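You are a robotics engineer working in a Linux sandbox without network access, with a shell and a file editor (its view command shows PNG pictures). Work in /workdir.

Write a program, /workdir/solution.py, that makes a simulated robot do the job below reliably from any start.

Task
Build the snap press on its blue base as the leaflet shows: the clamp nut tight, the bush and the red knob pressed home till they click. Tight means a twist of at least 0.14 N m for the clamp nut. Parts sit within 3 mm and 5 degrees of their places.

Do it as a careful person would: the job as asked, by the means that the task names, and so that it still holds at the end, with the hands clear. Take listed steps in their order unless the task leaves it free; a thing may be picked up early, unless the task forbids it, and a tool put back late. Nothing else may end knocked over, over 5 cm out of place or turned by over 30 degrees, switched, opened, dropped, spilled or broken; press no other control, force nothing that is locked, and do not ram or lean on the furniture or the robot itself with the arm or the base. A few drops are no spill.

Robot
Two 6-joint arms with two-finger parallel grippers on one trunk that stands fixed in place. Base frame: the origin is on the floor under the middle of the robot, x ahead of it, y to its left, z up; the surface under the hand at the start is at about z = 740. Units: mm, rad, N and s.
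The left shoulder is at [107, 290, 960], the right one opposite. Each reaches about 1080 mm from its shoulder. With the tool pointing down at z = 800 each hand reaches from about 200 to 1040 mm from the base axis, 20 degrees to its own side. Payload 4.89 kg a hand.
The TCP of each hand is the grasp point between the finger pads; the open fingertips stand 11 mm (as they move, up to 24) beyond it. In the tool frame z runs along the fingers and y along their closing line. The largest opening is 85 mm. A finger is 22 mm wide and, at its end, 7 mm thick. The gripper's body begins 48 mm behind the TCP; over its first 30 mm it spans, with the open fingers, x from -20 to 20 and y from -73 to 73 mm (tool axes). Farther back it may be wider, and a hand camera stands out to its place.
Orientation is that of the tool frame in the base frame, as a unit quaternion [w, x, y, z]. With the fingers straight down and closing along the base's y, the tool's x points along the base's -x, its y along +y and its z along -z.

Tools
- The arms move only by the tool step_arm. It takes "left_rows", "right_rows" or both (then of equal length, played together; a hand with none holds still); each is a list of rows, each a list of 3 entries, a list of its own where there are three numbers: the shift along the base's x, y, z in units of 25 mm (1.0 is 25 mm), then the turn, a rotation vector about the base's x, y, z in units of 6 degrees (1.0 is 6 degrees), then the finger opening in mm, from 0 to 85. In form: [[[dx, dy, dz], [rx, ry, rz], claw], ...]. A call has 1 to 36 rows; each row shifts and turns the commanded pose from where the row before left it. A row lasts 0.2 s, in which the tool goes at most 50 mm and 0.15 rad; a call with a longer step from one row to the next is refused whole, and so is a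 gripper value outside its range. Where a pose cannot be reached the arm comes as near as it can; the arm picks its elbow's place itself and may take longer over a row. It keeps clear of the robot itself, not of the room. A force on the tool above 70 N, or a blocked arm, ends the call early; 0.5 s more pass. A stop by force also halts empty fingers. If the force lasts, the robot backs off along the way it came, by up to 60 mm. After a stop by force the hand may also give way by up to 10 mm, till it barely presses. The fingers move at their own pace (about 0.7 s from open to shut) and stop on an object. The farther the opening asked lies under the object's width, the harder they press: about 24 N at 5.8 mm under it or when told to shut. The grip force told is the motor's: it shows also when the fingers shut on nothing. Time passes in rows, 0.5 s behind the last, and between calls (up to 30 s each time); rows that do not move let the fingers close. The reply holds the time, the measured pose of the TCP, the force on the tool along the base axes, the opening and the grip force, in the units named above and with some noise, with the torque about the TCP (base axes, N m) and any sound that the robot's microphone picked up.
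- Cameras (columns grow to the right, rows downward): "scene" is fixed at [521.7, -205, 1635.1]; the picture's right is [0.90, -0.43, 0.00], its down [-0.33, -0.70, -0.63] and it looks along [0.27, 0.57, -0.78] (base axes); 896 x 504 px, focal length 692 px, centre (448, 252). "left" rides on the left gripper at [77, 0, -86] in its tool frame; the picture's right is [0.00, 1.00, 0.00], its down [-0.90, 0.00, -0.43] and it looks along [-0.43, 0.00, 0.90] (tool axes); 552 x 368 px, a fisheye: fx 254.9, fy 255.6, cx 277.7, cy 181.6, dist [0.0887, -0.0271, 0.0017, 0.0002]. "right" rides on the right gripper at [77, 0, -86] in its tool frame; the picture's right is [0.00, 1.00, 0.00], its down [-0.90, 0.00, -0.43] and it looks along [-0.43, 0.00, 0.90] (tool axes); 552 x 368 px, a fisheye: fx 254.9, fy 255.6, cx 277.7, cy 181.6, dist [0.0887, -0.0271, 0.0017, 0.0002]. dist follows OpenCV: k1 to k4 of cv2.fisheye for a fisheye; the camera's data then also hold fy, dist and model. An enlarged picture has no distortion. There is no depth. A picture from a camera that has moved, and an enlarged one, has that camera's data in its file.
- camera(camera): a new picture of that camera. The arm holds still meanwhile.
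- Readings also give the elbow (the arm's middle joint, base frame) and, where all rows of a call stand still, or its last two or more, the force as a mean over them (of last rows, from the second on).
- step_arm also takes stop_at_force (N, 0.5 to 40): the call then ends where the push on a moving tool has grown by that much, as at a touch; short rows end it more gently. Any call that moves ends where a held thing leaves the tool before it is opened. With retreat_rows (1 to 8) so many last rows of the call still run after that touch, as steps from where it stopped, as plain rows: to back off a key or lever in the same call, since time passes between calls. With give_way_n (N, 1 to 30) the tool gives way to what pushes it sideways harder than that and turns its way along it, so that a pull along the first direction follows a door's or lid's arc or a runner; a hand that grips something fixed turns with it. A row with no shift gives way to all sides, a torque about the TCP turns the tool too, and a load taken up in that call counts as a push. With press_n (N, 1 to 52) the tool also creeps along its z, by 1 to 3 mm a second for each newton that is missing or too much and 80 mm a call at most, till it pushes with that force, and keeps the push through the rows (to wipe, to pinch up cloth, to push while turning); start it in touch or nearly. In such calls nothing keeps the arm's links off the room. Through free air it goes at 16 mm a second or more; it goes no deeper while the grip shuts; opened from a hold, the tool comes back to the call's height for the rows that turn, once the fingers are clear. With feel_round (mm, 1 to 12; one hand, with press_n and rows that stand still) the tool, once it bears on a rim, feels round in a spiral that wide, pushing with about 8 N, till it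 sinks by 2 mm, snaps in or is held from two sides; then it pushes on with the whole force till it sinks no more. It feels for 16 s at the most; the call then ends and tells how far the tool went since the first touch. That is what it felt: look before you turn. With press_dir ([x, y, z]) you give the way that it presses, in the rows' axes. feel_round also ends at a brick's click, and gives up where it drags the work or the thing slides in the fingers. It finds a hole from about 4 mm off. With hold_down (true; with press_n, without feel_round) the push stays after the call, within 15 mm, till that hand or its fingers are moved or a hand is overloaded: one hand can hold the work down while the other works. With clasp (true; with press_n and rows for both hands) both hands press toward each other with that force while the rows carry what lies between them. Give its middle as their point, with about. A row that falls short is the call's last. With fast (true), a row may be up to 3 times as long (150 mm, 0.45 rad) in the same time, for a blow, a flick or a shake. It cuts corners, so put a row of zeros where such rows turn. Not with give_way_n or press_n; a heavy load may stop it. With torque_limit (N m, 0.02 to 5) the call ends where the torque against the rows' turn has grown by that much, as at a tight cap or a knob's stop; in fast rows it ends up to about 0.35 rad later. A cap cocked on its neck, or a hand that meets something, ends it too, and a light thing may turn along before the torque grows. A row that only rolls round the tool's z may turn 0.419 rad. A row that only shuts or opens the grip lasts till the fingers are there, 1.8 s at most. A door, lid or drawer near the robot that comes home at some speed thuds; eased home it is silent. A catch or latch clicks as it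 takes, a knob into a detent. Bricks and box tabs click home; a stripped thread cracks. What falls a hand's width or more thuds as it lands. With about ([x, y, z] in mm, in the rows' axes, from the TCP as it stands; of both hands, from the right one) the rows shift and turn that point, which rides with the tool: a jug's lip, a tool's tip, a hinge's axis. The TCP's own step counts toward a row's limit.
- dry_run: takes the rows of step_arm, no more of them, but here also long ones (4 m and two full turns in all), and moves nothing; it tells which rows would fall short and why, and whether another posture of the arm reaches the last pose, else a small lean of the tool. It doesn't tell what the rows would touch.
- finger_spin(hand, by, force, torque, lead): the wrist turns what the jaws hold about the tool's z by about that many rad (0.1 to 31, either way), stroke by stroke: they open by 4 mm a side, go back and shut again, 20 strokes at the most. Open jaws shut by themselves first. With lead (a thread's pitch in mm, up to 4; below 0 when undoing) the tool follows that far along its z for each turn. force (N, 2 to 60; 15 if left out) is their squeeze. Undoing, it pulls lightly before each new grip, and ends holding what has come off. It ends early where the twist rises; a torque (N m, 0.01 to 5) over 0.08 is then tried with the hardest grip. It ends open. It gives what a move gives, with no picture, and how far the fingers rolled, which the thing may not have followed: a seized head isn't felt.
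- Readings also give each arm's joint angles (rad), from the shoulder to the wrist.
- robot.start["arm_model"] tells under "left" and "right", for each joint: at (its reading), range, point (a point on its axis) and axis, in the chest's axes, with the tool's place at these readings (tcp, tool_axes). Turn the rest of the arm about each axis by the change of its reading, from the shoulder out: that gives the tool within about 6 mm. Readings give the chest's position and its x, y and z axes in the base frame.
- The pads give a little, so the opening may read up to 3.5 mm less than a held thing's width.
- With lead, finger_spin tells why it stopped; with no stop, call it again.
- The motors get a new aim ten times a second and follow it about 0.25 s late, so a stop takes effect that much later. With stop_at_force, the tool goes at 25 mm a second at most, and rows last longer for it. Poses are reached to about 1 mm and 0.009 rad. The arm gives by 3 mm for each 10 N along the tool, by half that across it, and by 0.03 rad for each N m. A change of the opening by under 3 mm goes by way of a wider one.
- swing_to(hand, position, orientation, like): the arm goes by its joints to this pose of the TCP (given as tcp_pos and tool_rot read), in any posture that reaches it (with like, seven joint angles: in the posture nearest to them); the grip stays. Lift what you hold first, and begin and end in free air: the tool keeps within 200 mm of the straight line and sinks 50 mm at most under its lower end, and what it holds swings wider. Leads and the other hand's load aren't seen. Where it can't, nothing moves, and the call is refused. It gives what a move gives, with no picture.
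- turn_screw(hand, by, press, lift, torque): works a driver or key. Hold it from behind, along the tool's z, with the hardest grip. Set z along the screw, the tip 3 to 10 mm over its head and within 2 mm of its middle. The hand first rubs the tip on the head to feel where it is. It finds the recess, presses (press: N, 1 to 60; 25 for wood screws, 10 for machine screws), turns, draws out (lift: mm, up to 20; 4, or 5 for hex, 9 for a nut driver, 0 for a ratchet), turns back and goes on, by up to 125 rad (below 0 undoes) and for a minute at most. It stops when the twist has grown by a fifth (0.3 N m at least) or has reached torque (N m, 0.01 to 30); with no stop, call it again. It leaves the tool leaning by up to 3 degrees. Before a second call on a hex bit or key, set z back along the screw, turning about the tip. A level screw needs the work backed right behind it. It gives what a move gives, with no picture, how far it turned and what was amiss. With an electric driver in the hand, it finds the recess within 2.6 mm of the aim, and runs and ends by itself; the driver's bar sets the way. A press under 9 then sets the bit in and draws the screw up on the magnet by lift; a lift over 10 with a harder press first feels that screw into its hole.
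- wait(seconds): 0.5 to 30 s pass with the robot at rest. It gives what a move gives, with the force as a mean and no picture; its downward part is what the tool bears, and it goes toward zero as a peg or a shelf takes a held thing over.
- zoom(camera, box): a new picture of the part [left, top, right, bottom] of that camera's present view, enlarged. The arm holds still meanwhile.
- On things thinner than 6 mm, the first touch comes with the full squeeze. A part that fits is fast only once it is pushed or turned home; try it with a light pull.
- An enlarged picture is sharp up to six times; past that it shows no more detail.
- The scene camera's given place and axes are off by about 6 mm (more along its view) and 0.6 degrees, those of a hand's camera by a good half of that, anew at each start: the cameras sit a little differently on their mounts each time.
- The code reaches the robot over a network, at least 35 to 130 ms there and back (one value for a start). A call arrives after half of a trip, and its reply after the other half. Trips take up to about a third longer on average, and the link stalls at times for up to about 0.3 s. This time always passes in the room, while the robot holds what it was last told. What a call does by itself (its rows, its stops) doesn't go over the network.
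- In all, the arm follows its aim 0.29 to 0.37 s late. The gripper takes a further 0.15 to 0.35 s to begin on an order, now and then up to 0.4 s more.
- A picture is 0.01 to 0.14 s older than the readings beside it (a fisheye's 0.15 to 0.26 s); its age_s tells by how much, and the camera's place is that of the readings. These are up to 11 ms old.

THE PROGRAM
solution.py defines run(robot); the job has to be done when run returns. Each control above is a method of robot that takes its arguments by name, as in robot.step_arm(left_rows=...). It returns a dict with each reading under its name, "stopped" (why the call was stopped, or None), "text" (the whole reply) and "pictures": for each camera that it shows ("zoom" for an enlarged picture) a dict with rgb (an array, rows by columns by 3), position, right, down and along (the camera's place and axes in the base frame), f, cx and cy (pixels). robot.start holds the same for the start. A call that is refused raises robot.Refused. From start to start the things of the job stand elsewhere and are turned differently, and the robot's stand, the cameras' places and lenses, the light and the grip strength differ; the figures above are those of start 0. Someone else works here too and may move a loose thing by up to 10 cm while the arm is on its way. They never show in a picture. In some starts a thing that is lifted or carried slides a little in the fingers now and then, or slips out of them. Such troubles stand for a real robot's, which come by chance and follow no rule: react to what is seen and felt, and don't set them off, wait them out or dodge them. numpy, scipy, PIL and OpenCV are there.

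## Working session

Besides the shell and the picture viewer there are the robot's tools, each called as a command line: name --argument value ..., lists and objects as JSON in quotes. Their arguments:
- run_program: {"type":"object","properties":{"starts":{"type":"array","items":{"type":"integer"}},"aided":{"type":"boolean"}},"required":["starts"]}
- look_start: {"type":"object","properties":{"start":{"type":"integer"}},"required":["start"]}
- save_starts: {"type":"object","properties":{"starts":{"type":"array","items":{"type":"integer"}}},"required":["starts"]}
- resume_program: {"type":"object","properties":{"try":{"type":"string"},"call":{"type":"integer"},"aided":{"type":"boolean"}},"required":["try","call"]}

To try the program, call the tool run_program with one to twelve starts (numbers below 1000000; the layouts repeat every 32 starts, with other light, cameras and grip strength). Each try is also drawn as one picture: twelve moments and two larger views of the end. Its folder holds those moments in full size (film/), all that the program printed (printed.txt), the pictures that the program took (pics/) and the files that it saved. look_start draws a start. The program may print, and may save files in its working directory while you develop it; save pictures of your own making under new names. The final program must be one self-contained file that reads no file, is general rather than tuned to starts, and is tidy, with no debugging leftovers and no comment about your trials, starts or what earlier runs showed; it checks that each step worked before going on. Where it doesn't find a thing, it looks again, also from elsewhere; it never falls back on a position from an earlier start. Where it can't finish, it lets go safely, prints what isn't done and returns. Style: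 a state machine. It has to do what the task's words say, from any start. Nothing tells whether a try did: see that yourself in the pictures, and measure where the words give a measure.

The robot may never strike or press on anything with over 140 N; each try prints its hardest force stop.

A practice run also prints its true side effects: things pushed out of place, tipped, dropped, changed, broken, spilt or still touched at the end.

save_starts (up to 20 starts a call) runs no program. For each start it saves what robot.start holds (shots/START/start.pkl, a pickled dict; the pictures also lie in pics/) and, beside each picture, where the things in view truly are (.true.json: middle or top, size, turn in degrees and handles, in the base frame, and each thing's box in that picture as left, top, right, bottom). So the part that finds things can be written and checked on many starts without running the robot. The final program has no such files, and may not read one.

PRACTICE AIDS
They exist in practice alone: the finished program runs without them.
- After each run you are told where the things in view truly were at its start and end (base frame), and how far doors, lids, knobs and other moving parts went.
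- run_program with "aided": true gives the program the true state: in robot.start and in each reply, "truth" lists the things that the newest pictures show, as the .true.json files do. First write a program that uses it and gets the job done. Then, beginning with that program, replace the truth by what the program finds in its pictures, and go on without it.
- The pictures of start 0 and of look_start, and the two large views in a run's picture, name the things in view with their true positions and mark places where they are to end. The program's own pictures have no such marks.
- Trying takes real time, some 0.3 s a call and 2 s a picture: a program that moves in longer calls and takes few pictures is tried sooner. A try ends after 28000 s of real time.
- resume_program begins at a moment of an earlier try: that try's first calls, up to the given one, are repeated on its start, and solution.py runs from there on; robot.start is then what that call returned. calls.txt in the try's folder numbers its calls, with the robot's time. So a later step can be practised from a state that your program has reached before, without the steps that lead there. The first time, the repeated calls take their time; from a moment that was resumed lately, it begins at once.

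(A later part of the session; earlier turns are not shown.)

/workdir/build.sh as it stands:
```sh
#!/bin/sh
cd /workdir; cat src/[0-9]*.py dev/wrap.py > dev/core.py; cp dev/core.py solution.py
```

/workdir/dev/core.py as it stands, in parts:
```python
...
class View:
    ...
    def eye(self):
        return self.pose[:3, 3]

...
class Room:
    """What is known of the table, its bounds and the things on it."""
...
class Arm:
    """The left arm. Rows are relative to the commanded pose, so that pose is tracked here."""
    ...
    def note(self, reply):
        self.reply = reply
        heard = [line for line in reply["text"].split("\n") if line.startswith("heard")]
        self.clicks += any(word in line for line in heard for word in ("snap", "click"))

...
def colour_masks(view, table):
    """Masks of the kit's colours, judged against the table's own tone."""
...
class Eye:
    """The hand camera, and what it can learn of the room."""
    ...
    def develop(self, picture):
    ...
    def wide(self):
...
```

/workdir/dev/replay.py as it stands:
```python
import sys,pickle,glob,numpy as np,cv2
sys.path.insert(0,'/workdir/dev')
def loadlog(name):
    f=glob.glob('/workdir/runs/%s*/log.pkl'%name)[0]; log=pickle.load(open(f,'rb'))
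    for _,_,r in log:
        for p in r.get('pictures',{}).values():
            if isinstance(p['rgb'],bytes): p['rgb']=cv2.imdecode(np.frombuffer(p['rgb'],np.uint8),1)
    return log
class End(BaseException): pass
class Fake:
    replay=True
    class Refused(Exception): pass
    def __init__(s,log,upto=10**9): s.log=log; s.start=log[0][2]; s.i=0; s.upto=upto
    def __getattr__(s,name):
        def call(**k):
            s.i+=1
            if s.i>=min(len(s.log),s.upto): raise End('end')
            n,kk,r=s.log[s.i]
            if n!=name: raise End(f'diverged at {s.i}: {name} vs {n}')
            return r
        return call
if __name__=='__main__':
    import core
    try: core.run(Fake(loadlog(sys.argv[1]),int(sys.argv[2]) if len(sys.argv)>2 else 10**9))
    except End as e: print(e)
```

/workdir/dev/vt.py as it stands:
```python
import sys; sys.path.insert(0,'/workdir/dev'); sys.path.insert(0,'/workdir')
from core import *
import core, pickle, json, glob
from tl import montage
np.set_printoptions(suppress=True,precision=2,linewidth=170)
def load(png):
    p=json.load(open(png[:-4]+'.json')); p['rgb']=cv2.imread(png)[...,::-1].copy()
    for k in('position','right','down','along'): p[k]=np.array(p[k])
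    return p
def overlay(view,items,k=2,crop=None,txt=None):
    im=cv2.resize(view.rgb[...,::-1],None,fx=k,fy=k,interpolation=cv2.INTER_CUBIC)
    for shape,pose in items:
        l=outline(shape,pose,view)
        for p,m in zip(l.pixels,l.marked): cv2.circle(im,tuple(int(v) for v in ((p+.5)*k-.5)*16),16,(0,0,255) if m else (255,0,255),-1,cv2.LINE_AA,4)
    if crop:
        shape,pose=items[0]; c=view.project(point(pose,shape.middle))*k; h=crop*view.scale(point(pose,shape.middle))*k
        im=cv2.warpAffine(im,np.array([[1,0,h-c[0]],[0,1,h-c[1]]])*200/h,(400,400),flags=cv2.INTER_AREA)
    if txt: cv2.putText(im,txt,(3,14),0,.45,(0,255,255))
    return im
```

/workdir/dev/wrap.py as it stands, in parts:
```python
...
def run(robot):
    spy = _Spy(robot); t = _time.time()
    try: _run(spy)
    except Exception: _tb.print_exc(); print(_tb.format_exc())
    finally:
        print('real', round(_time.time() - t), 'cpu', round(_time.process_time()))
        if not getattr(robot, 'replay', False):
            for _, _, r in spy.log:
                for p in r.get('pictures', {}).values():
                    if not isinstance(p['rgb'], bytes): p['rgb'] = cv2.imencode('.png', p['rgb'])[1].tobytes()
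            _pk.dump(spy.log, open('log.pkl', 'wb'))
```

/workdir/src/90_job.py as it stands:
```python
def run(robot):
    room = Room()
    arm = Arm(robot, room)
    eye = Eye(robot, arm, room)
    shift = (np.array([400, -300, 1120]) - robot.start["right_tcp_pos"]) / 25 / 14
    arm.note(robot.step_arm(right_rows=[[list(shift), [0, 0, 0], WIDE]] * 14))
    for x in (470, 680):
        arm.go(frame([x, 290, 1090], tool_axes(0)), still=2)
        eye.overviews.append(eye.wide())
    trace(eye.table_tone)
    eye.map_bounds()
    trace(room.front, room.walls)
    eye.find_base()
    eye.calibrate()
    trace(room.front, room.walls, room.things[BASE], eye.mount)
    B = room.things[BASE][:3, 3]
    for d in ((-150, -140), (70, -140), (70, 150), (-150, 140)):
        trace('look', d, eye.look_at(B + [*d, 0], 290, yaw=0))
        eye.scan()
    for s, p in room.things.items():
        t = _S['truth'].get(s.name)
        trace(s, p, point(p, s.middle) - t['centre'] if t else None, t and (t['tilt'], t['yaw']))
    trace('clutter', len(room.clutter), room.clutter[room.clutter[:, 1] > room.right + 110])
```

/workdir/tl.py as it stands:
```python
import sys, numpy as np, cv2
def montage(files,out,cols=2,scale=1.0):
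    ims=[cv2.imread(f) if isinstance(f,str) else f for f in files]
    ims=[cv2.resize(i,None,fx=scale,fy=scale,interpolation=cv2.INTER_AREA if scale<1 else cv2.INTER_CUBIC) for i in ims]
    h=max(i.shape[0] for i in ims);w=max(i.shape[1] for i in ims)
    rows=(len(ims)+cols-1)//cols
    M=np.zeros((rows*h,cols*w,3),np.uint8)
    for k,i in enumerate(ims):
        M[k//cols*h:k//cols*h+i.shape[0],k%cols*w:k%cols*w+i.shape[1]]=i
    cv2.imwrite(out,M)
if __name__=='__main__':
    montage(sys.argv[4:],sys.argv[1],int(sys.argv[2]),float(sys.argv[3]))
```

View /tmp/m.png

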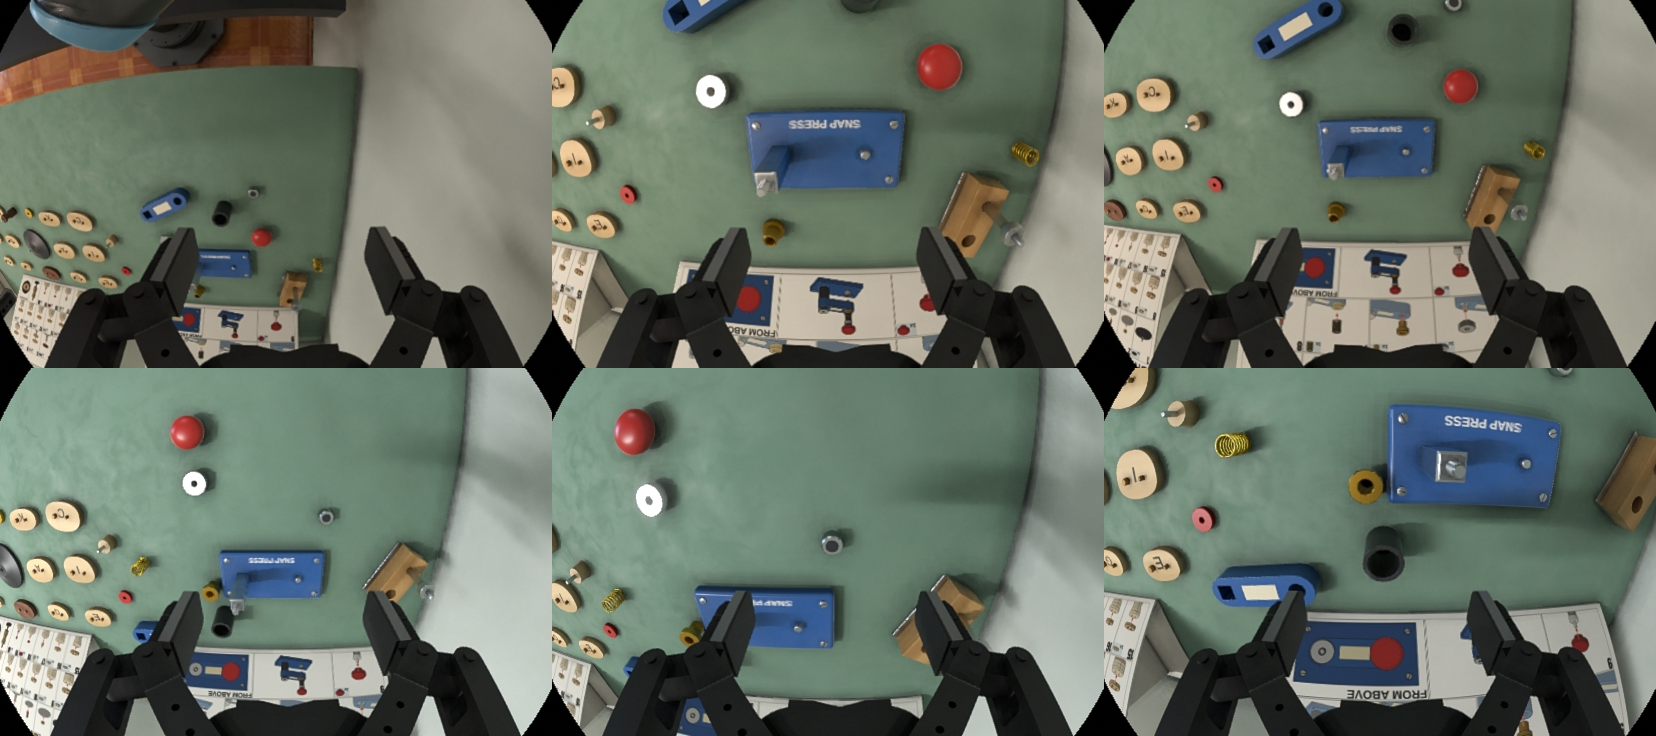

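```bash
cd /workdir; ls -la runs/014_start0 runs/013_start33 | head -30; head -12 runs/014_start0/calls.txt | cut -c1-200; ls runs/014_start0/pics | grep png | tr '\n' ' '; df -h /workdir | tail -1
```

```text
runs/013_start33:
total 75528
drwxr-xr-x  4 agent agent     4096 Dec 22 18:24 .
drwxr-xr-x 15 agent agent     4096 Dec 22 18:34 ..
-rw-r--r--  1 agent agent     1867 Jan  1  1970 calls.txt
drwxr-xr-x  2 agent agent     4096 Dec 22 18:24 film
-rw-r--r--  1 agent agent  1453369 Jan  1  1970 film.png
-rw-r--r--  1 agent agent 75849782 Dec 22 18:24 log.pkl
drwxr-xr-x  2 agent agent     4096 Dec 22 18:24 pics
-rw-r--r--  1 agent agent        0 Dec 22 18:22 printed.txt
-rw-r--r--  1 agent agent     6440 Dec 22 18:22 solution.py

runs/014_start0:
total 1288
drwxr-xr-x  4 agent agent    4096 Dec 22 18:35 .
drwxr-xr-x 15 agent agent    4096 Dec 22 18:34 ..
-rw-r--r--  1 agent agent     732 Jan  1  1970 calls.txt
drwxr-xr-x  2 agent agent    4096 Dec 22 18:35 film
-rw-r--r--  1 agent agent 1229303 Jan  1  1970 film.png
drwxr-xr-x  2 agent agent    4096 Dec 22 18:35 pics
-rw-r--r--  1 agent agent    4252 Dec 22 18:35 printed.txt
-rw-r--r--  1 agent agent   53507 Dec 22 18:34 solution.py
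1 3.5 s step_arm
2 5.7 s step_arm
3 5.7 s camera
4 8.5 s step_arm
5 8.6 s camera
6 8.7 s zoom
7 13.9 s step_arm
8 13.9 s zoom
9 16.3 s step_arm
10 16.4 s zoom
11 20.5 s step_arm
12 20.6 s zoom
000_left.png 000_right.png 000_scene.png 004_left.png 006_left.png 007_zoom.png 010_zoom.png 012_zoom.png 015_zoom.png 017_zoom.png 020_zoom.png 023_zoom.png 025_zoom.png 028_zoom.png 031_left.png 032_zoom.png 033_zoom.png 034_zoom.png 035_zoom.png 036_zoom.png 037_zoom.png 038_zoom.png 039_zoom.png 041_zoom.png 043_left.png 044_zoom.png 045_zoom.png 047_zoom.png 048_zoom.png 050_left.png 051_zoom.png 054_left.png 055_zoom.png /dev/vda        252G  2.1G   80G   3% /
```

```bash
cd /workdir; sed -i "s/if not getattr(robot, 'replay', False):/if type(robot).__name__ != 'Fake':/" dev/wrap.py; sed -i '/trace("cal"/d' src/50_eye.py; sed -i "s/room.clutter\[room.clutter\[:, 1\] > room.right + 110\])/np.unique((room.clutter[room.clutter[:, 1] > room.right + 110] \/\/ 25) * 25, axis=0).tolist())/" src/90_job.py; ./build.sh
```

```text
(no output)
```

run_program --starts '[4,5,8,14]' --aided true

```text
start 4: the program ran to its end; ended at 73 s after 44 calls; force stops 0; side effects: none; picture: runs/015_start4/film.png
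truly, at the start (base frame, mm): lower die middle [630.0, 172.0, 748.0], turned -143.0 degrees; column spacer middle [504.0, 227.0, 763.0], turned 28.0 degrees; press head middle [394.0, 330.0, 753.0], turned 105.0 degrees; return spring middle [746.0, 360.0, 755.0], turned -30.0 degrees; press ram middle [644.0, 492.0, 795.0], turned -67.0 degrees; clamp nut middle [755.0, 192.0, 748.0], turned -127.0 degrees; guide bush middle [705.0, 427.0, 754.0], turned -69.0 degrees; palm knob middle [495.0, 100.0, 755.0], turned 36.0 degrees; form slice middle [518.0, -53.0, 750.0], turned -97.0 degrees; form neck middle [572.0, 32.0, 759.0], turned -90.0 degrees; ram block middle [667.0, 502.0, 757.0], turned 23.0 degrees; form slice middle [622.0, -53.0, 750.0], turned -90.0 degrees
truly, at the end (base frame, mm): lower die middle [630.0, 172.0, 748.0], turned -143.0 degrees; column spacer middle [504.0, 227.0, 763.0], turned 28.0 degrees; press head middle [394.0, 330.0, 753.0], turned 105.0 degrees; return spring middle [746.0, 360.0, 755.0], turned -30.0 degrees; press ram middle [644.0, 492.0, 795.0], turned -67.0 degrees; clamp nut middle [755.0, 192.0, 748.0], turned -127.0 degrees; guide bush middle [705.0, 427.0, 754.0], turned -69.0 degrees; palm knob middle [495.0, 100.0, 755.0], turned 36.0 degrees; ram block middle [667.0, 502.0, 757.0], turned 23.0 degrees; column collar middle [507.0, -268.0, 745.0], turned -90.0 degrees; form slice middle [517.0, -173.0, 750.0], turned -91.0 degrees; form neck middle [572.0, 32.0, 759.0], turned -90.0 degrees; snap press leaflet middle [899.0, 254.0, 873.0], turned -91.0 degrees; form foot middle [627.0, -313.0, 762.0], turned -90.0 degrees; neck disc middle [682.0, 32.0, 744.0], turned -90.0 degrees
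st [ 0.64  3.4   8.46 -1.07  1.26 -0.36  8.74  3.41  0.57 -0.16] 0.31
[24 45s] adjust [-0.23 -0.29  0.11 -0.24  0.23 -0.01  0.01  0.05  0.02  0.  ] 0.30
[24 45s] adjust [-0.04 -0.08 -0.01 -0.07  0.04 -0.   -0.   -0.   -0.01  0.01] 0.30
[24 45s] 100.00 [(array([  0., 597.,   0.]), array([-0., -1., -0.])), (array([800.  ,   0.  , 740.59]), array([-0.89,  0.  ,  0.46]))] <626.7 307.0 740.6 t0.1 y90> <0.1 -30.6 -102.0 t0.6 y-0>
[25 53s] look (-150, -140) True
[27 53s] identify blue [393.92 327.1  752.59] 4622.02 press head <393.1 329.5 740.6 t0.0 y-75> 0.82
[28 53s] identify wood [627.26 468.25 752.59] 523.99 ram block <632.1 445.3 740.6 t0.0 y-43> 0.03
[29 53s] identify red [495.2   97.89 752.59] 1518.01 palm knob <494.1 100.0 740.6 t0.0 y0> 0.91
[30 53s] identify black [516.28 235.96 752.59] 482.38 column spacer <503.9 227.0 740.6 t0.0 y-0> 0.49
[31 53s] identify steel [756.4  191.6  752.59] 499.21 clamp nut <753.5 192.6 740.6 t0.0 y0> 0.56
[32 53s] identify steel [630.2  171.62 752.59] 159.30 lower die <629.7 171.9 740.6 t0.0 y-0> 0.80
[33 62s] look (70, -140) True
[35 62s] identify wood [663.78 504.29 752.59] 6884.19 ram block <666.1 501.8 740.6 t0.0 y23> 0.60
[36 62s] identify gold [703.01 424.56 752.59] 921.81 guide bush <704.5 427.3 769.6 t180.0 y-180> 0.77
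[37 62s] identify gold [746.57 362.02 752.59] 787.91 return spring <745.3 359.4 740.6 t0.0 y-0> 0.70
[38 62s] identify steel [678.91  24.57 752.59] 117.21 press ram <615.6 30.4 746.5 t85.5 y8> 0.00
[39 62s] identify steel [568.07  18.22 752.59] 75.15 press ram <530.5 23.0 746.5 t85.5 y-20> 0.01
[40 69s] look (70, 150) True
[42 69s] ram <643.9 492.6 744.6 t0.2 y-0> 0.77
[43 72s] look (-150, 140) True
[44 72s] base <626.7 307.0 740.6 t0.1 y90> None None
[44 72s] press head <393.1 329.5 740.6 t0.0 y-75> [-0.91 -0.47  0.59] (0, 105.0)
[44 72s] palm knob <494.1 100.0 740.6 t0.0 y0> [-0.86 -0.03  0.07] (0, 36.0)
[44 72s] column spacer <503.9 227.0 740.6 t0.0 y-0> [-0.04 -0.03  0.59] (0, 28.0)
[44 72s] clamp nut <753.5 192.6 740.6 t0.0 y0> [-1.52  0.59  0.6 ] (0, -127.0)
[44 72s] lower die <629.7 171.9 740.6 t0.0 y-0> [-0.27 -0.09  0.58] (0, -143.0)
[44 72s] ram block <666.1 501.8 740.6 t0.0 y23> [-0.89 -0.23  0.51] (0, 23.0)
[44 72s] guide bush <704.5 427.3 769.6 t180.0 y-180> [-0.52  0.33  1.1 ] (180, -69.0)
[44 72s] return spring <745.3 359.4 740.6 t0.0 y-0> [-0.73 -0.63  0.56] (0, -30.0)
[44 72s] press ram <643.9 492.6 744.6 t0.2 y-0> [-0.02  0.52  0.62] (0, -67.0)
[44 72s] clutter 41 []
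real 82 cpu 16

start 5: the program ran to its end; ended at 10 s after 6 calls; force stops 0; side effects: none; picture: runs/015_start5/film.png
truly, at the start (base frame, mm): lower die middle [639.0, 474.0, 748.0], turned -163.0 degrees; column spacer middle [665.0, 288.0, 763.0], turned 2.0 degrees; press head middle [736.0, 412.0, 753.0], turned 175.0 degrees; return spring middle [779.0, 168.0, 755.0], turned 108.0 degrees; press ram middle [865.0, 449.0, 795.0], turned -82.0 degrees; clamp nut middle [643.0, 226.0, 748.0], turned -43.0 degrees; guide bush middle [798.0, 276.0, 770.0], turned 1.0 degrees; palm knob middle [782.0, 512.0, 755.0], turned -132.0 degrees; form slice middle [718.0, -53.0, 750.0], turned -97.0 degrees
truly, at the end (base frame, mm): lower die middle [639.0, 474.0, 748.0], turned -163.0 degrees; column spacer middle [665.0, 288.0, 763.0], turned 2.0 degrees; press head middle [736.0, 412.0, 753.0], turned 175.0 degrees; return spring middle [779.0, 168.0, 755.0], turned 108.0 degrees; press ram middle [865.0, 449.0, 795.0], turned -82.0 degrees; clamp nut middle [643.0, 226.0, 748.0], turned -43.0 degrees; guide bush middle [798.0, 276.0, 770.0], turned 1.0 degrees; palm knob middle [782.0, 512.0, 755.0], turned -132.0 degrees; ram block middle [889.0, 453.0, 757.0], turned 8.0 degrees; form neck middle [772.0, 32.0, 759.0], turned -90.0 degrees
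[5 9s] [ 4.95 -0.15 -0.2 ]
[5 9s] 400.00 [(array([  0., 593.,   0.]), array([-0., -1., -0.])), (array([980.71,   0.  , 740.  ]), array([-0.89, -0.02,  0.46]))]
[6 9s] base [795.09 339.58 756.  ] 15498.24 <774.6 307.3 740.0 t0.0 y133> 0.04
Traceback (most recent call last):
  File "solution.py", line 1096, in run
    try: _run(spy)
         ~~~~^^^^^
  File "solution.py", line 1058, in run
    eye.find_base()
    ~~~~~~~~~~~~~^^
  File "solution.py", line 998, in find_base
    raise Setback("the base is not to be seen")
<run_path>.Setback: the base is not to be seen
Traceback (most recent call last):
  File "solution.py", line 1096, in run
    try: _run(spy)
         ~~~~^^^^^
  File "solution.py", line 1058, in run
    eye.find_base()
    ~~~~~~~~~~~~~^^
  File "solution.py", line 998, in find_base
    raise Setback("the base is not to be seen")
<run_path>.Setback: the base is not to be seen

real 12 cpu 3

start 8: the program ran to its end; ended at 83 s after 51 calls; force stops 0; side effects: none; picture: runs/015_start8/film.png
truly, at the start (base frame, mm): lower die middle [417.0, 505.0, 748.0], turned 112.0 degrees; column spacer middle [557.0, 450.0, 763.0], turned -69.0 degrees; press head middle [729.0, 382.0, 753.0], turned -72.0 degrees; return spring middle [524.0, 382.0, 755.0], turned -75.0 degrees; press ram middle [567.0, 590.0, 795.0], turned -79.0 degrees; clamp nut middle [687.0, 552.0, 748.0], turned 61.0 degrees; guide bush middle [719.0, 614.0, 754.0], turned -43.0 degrees; palm knob middle [625.0, 243.0, 755.0], turned -32.0 degrees; form slice middle [518.0, 47.0, 750.0], turned -97.0 degrees; form slice middle [622.0, 47.0, 750.0], turned -90.0 degrees; form slice middle [517.0, -73.0, 750.0], turned -91.0 degrees; form neck middle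 [572.0, 132.0, 759.0], turned -90.0 degrees; form slice middle [628.0, -73.0, 750.0], turned -84.0 degrees; ram block middle [592.0, 595.0, 757.0], turned 11.0 degrees; neck disc middle [682.0, 132.0, 744.0], turned -90.0 degrees; form slice middle [736.0, 47.0, 750.0], turned -83.0 degrees
truly, at the end (base frame, mm): lower die middle [417.0, 505.0, 748.0], turned 112.0 degrees; column spacer middle [557.0, 450.0, 763.0], turned -69.0 degrees; press head middle [729.0, 382.0, 753.0], turned -72.0 degrees; return spring middle [524.0, 382.0, 755.0], turned -75.0 degrees; press ram middle [567.0, 590.0, 795.0], turned -79.0 degrees; clamp nut middle [687.0, 552.0, 748.0], turned 61.0 degrees; guide bush middle [719.0, 614.0, 754.0], turned -43.0 degrees; palm knob middle [625.0, 243.0, 755.0], turned -32.0 degrees; ram block middle [592.0, 595.0, 757.0], turned 11.0 degrees; column collar middle [507.0, -168.0, 745.0], turned -90.0 degrees; form slice middle [627.0, -353.0, 750.0], turned -93.0 degrees; form foot middle [627.0, -213.0, 762.0], turned -90.0 degrees
y red [628.89 241.88 752.57] 1401.04 palm knob <625.8 243.5 740.6 t0.0 y-0> 0.90
[30 56s] identify red [673.73 136.19 752.57] 427.07 palm knob <668.0 119.5 748.6 t47.0 y60> 0.44
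[31 56s] identify gold [525.49 383.82 752.57] 693.57 return spring <523.9 382.6 740.6 t0.0 y0> 0.80
[32 56s] identify black [567.02 463.48 752.57] 666.03 column spacer <557.5 450.3 740.5 t0.0 y-0> 0.57
[33 56s] identify steel [748.26 381.9  752.57] 453.93 press ram <774.7 332.1 746.5 t85.5 y114> 0.40
[34 56s] identify steel [416.28 506.95 752.57] 257.40 lower die <416.5 505.7 740.6 t0.0 y-0> 0.71
[35 67s] look (70, -140) True
[37 67s] identify blue [728.83 380.74 752.57] 4841.86 press head <728.4 381.8 740.5 t0.0 y108> 0.77
[38 67s] identify wood [596.91 596.82 752.57] 6638.20 ram block <593.2 588.7 740.6 t0.0 y24> 0.20
[39 67s] identify red [679.79 135.78 752.57] 500.24 palm knob <670.4 152.1 748.6 t47.0 y-14> 0.20
[40 67s] identify gold [721.3  623.26 752.57] 1062.53 guide bush <718.8 613.7 740.6 t0.0 y0> 0.71
[41 67s] identify steel [686.49 553.96 752.57] 616.68 clamp nut <686.8 552.0 740.6 t0.0 y0> 0.54
[42 67s] identify steel [574.01 121.69 752.57] 199.75 press ram <518.0 84.5 746.5 t85.5 y44> 0.00
[43 67s] identify steel [678.11 125.92 752.57] 162.33 press ram <614.5 132.5 746.5 t85.5 y-16> 0.00
[44 67s] identify steel [628.9  562.24 752.57] 48.58 clamp nut <634.1 574.2 756.6 t180.0 y-180> 0.03
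[45 77s] look (70, 150) True
[47 77s] identify wood [589.68 596.22 752.57] 6182.56 ram block <592.1 594.8 740.5 t0.0 y11> 0.71
[48 77s] identify steel [533.17 629.54 752.57] 224.01 press ram <501.4 670.1 746.5 t85.5 y-49> 0.26
[49 82s] look (-150, 140) True
[51 82s] ram <568.0 590.1 744.5 t0.2 y0> 0.76
[51 82s] base <627.1 407.0 740.6 t0.0 y90> None None
[51 82s] palm knob <625.8 243.5 740.6 t0.0 y-0> [0.82 0.49 0.06] (0, -32.0)
[51 82s] return spring <523.9 382.6 740.6 t0.0 y0> [-0.08  0.55  0.56] (0, -75.0)
[51 82s] column spacer <557.5 450.3 740.5 t0.0 y-0> [0.51 0.34 0.54] (0, -69.0)
[51 82s] lower die <416.5 505.7 740.6 t0.0 y-0> [-0.53  0.68  0.58] (0, 112.0)
[51 82s] press head <728.4 381.8 740.5 t0.0 y108> [-0.64 -0.2   0.49] (0, -72.0)
[51 82s] guide bush <718.8 613.7 740.6 t0.0 y0> [-0.21 -0.34  1.07] (0, -43.0)
[51 82s] clamp nut <686.8 552.0 740.6 t0.0 y0> [-0.15 -0.02  0.57] (0, 61.0)
[51 82s] ram block <592.1 594.8 740.5 t0.0 y11> [ 0.1  -0.2   0.38] (0, 11.0)
[51 82s] press ram <568.0 590.1 744.5 t0.2 y0> [0.87 0.25 0.48] (0, -79.0)
[51 82s] clutter 40 []
real 98 cpu 20

start 14: the program ran to its end; ended at 77 s after 48 calls; force stops 0; side effects: none; picture: runs/015_start14/film.png
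truly, at the start (base frame, mm): lower die middle [594.0, 319.0, 748.0], turned 118.0 degrees; column spacer middle [549.0, 231.0, 763.0], turned 56.0 degrees; press head middle [769.0, 239.0, 753.0], turned -86.0 degrees; return spring middle [731.0, 85.0, 755.0], turned -75.0 degrees; press ram middle [672.0, 520.0, 795.0], turned -122.0 degrees; clamp nut middle [651.0, 135.0, 748.0], turned 100.0 degrees; guide bush middle [668.0, 211.0, 752.0], turned -34.0 degrees; palm knob middle [454.0, 236.0, 755.0], turned 129.0 degrees; form neck middle [622.0, 32.0, 759.0], turned -90.0 degrees; form slice middle [568.0, -53.0, 750.0], turned -97.0 degrees; form slice middle [672.0, -53.0, 750.0], turned -90.0 degrees; neck disc middle [732.0, 32.0, 744.0], turned -90.0 degrees; form slice middle [567.0, -173.0, 750.0], turned -91.0 degrees; form slice middle [786.0, -53.0, 750.0], turned -83.0 degrees; form slice middle [678.0, -173.0, 750.0], turned -84.0 degrees; form slice middle [785.0, -173.0, 750.0], turned -92.0 degrees
truly, at the end (base frame, mm): lower die middle [594.0, 319.0, 748.0], turned 118.0 degrees; column spacer middle [549.0, 231.0, 763.0], turned 56.0 degrees; press head middle [769.0, 239.0, 753.0], turned -86.0 degrees; return spring middle [731.0, 85.0, 755.0], turned -75.0 degrees; press ram middle [672.0, 520.0, 795.0], turned -122.0 degrees; clamp nut middle [651.0, 135.0, 748.0], turned 100.0 degrees; guide bush middle [668.0, 211.0, 752.0], turned -34.0 degrees; palm knob middle [454.0, 236.0, 755.0], turned 129.0 degrees; ram block middle [693.0, 507.0, 757.0], turned -32.0 degrees; snap press leaflet middle [935.0, 298.0, 873.0], turned -87.0 degrees; column collar middle [557.0, -268.0, 745.0], turned -90.0 degrees; form neck middle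 [622.0, 32.0, 759.0], turned -90.0 degrees; form slice middle [567.0, -173.0, 750.0], turned -91.0 degrees; neck disc middle [732.0, 32.0, 744.0], turned -90.0 degrees
t0.1 y90> <0.1 -34.1 -107.0 t0.1 y-0>
[25 54s] look (-150, -140) True
[27 54s] identify blue [769.81 227.33 752.57] 4277.55 press head <768.0 239.2 740.5 t0.0 y95> 0.69
[28 54s] identify wood [666.37 481.99 752.57] 604.87 ram block <671.4 467.6 740.6 t0.0 y-33> 0.13
[29 54s] identify red [453.77 236.63 752.57] 1715.19 palm knob <454.3 236.7 740.6 t0.0 y0> 0.91
[30 54s] identify gold [732.86  84.1  752.57] 709.47 return spring <730.2 86.1 740.6 t0.0 y-0> 0.71
[31 54s] identify gold [666.28 206.29 752.57] 646.18 guide bush <669.2 225.0 748.6 t74.0 y-98> 0.81
[32 54s] identify black [561.7  241.7  752.57] 506.40 column spacer <549.0 231.6 740.5 t0.0 y-0> 0.17
[33 54s] identify steel [651.34 134.3  752.57] 566.24 clamp nut <650.4 135.5 740.6 t0.0 y-0> 0.62
[34 54s] identify steel [593.78 318.92 752.57] 234.18 lower die <593.8 319.0 740.6 t0.0 y0> 0.82
[35 54s] identify steel [551.85 228.14 752.57] 85.14 lower die <565.5 240.6 750.6 t90.0 y67> 0.41
[36 54s] identify steel [674.35 467.   752.57] 75.32 press ram <655.8 501.3 746.5 t85.5 y-39> 0.22
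[37 66s] look (70, -140) True
[39 66s] identify wood [694.42 507.66 752.57] 6872.42 ram block <692.4 506.5 740.5 t0.0 y-33> 0.59
[40 66s] identify steel [728.97  24.93 752.57] 130.49 clamp nut <728.2 33.7 756.6 t180.0 y-180> 0.09
[41 66s] identify steel [619.75  17.48 752.57] 79.01 clamp nut <618.8 31.5 757.1 t90.0 y89> 0.09
[42 73s] look (70, 150) True
[44 73s] ram <671.7 520.3 744.5 t0.1 y-0> 0.65
[45 76s] look (-150, 140) True
[47 76s] identify black [559.76 207.97 752.57] 462.35 column spacer <550.7 227.2 740.6 t0.0 y-0> 0.10
[48 76s] identify steel [554.85 211.15 752.57] 616.72 clamp nut <555.3 212.1 740.6 t0.0 y-0> 0.53
[48 76s] base <676.7 306.9 740.6 t0.1 y90> None None
[48 76s] press head <768.0 239.2 740.5 t0.0 y95> [-1.01  0.18  0.51] (0, -86.0)
[48 76s] palm knob <454.3 236.7 740.6 t0.0 y0> [0.31 0.69 0.04] (0, 129.0)
[48 76s] return spring <730.2 86.1 740.6 t0.0 y-0> [-0.81  1.14  0.56] (0, -75.0)
[48 76s] guide bush <669.2 225.0 748.6 t74.0 y-98> [-0.72  0.17  0.64] (74, -34.0)
[48 76s] clamp nut <555.3 212.1 740.6 t0.0 y-0> [-95.66  77.07   0.56] (0, 100.0)
[48 76s] lower die <593.8 319.0 740.6 t0.0 y0> [-0.21  0.    0.57] (0, 118.0)
[48 76s] ram block <692.4 506.5 740.5 t0.0 y-33> [-0.61 -0.52  0.44] (0, -32.0)
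[48 76s] press ram <671.7 520.3 744.5 t0.1 y-0> [-0.27  0.23  0.54] (0, -122.0)
[48 76s] clutter 75 [[625.0, 100.0], [625.0, 125.0], [625.0, 150.0], [650.0, 100.0], [650.0, 125.0]]
real 91 cpu 19
```

```bash
cd /workdir/dev; cat > t4.py <<'E'
from vt import *
from replay import *
import core
def classes(v,tone):
    m=colour_masks(v,tone); im=np.full_like(v.rgb,(60,110,60))
    for k,c in dict(blue=(255,0,0),wood=(40,110,200),red=(0,0,255),gold=(0,255,255),black=(0,0,0),steel=(255,255,255)).items(): im[m[k]]=c
    im[v.blocked]=(120,0,120); return im
out=[]
if __name__=='__main__':
  for run,idx in (('015_start14',(26,32,46,47)),('015_start5',(5,))):
    log=loadlog(run); arm=Arm(Fake(log),Room()); eye=Eye(arm.robot,arm,arm.room)
    for i,(n,k,r) in enumerate(log):
        if n=='step_arm': arm.note(r)
        if n=='camera': arm.robot.i=i-1; w=eye.wide()
        if i in idx:
            v=eye.develop(list(r['pictures'].values())[0]); k=368/v.size[1]
            out+=[cv2.resize(a,None,fx=k,fy=k) for a in (v.rgb[...,::-1],classes(v,eye.table_tone))]
  montage(out,'/tmp/m.png',4,.85)
E
python3 t4.py
```

```text
(no output)
```

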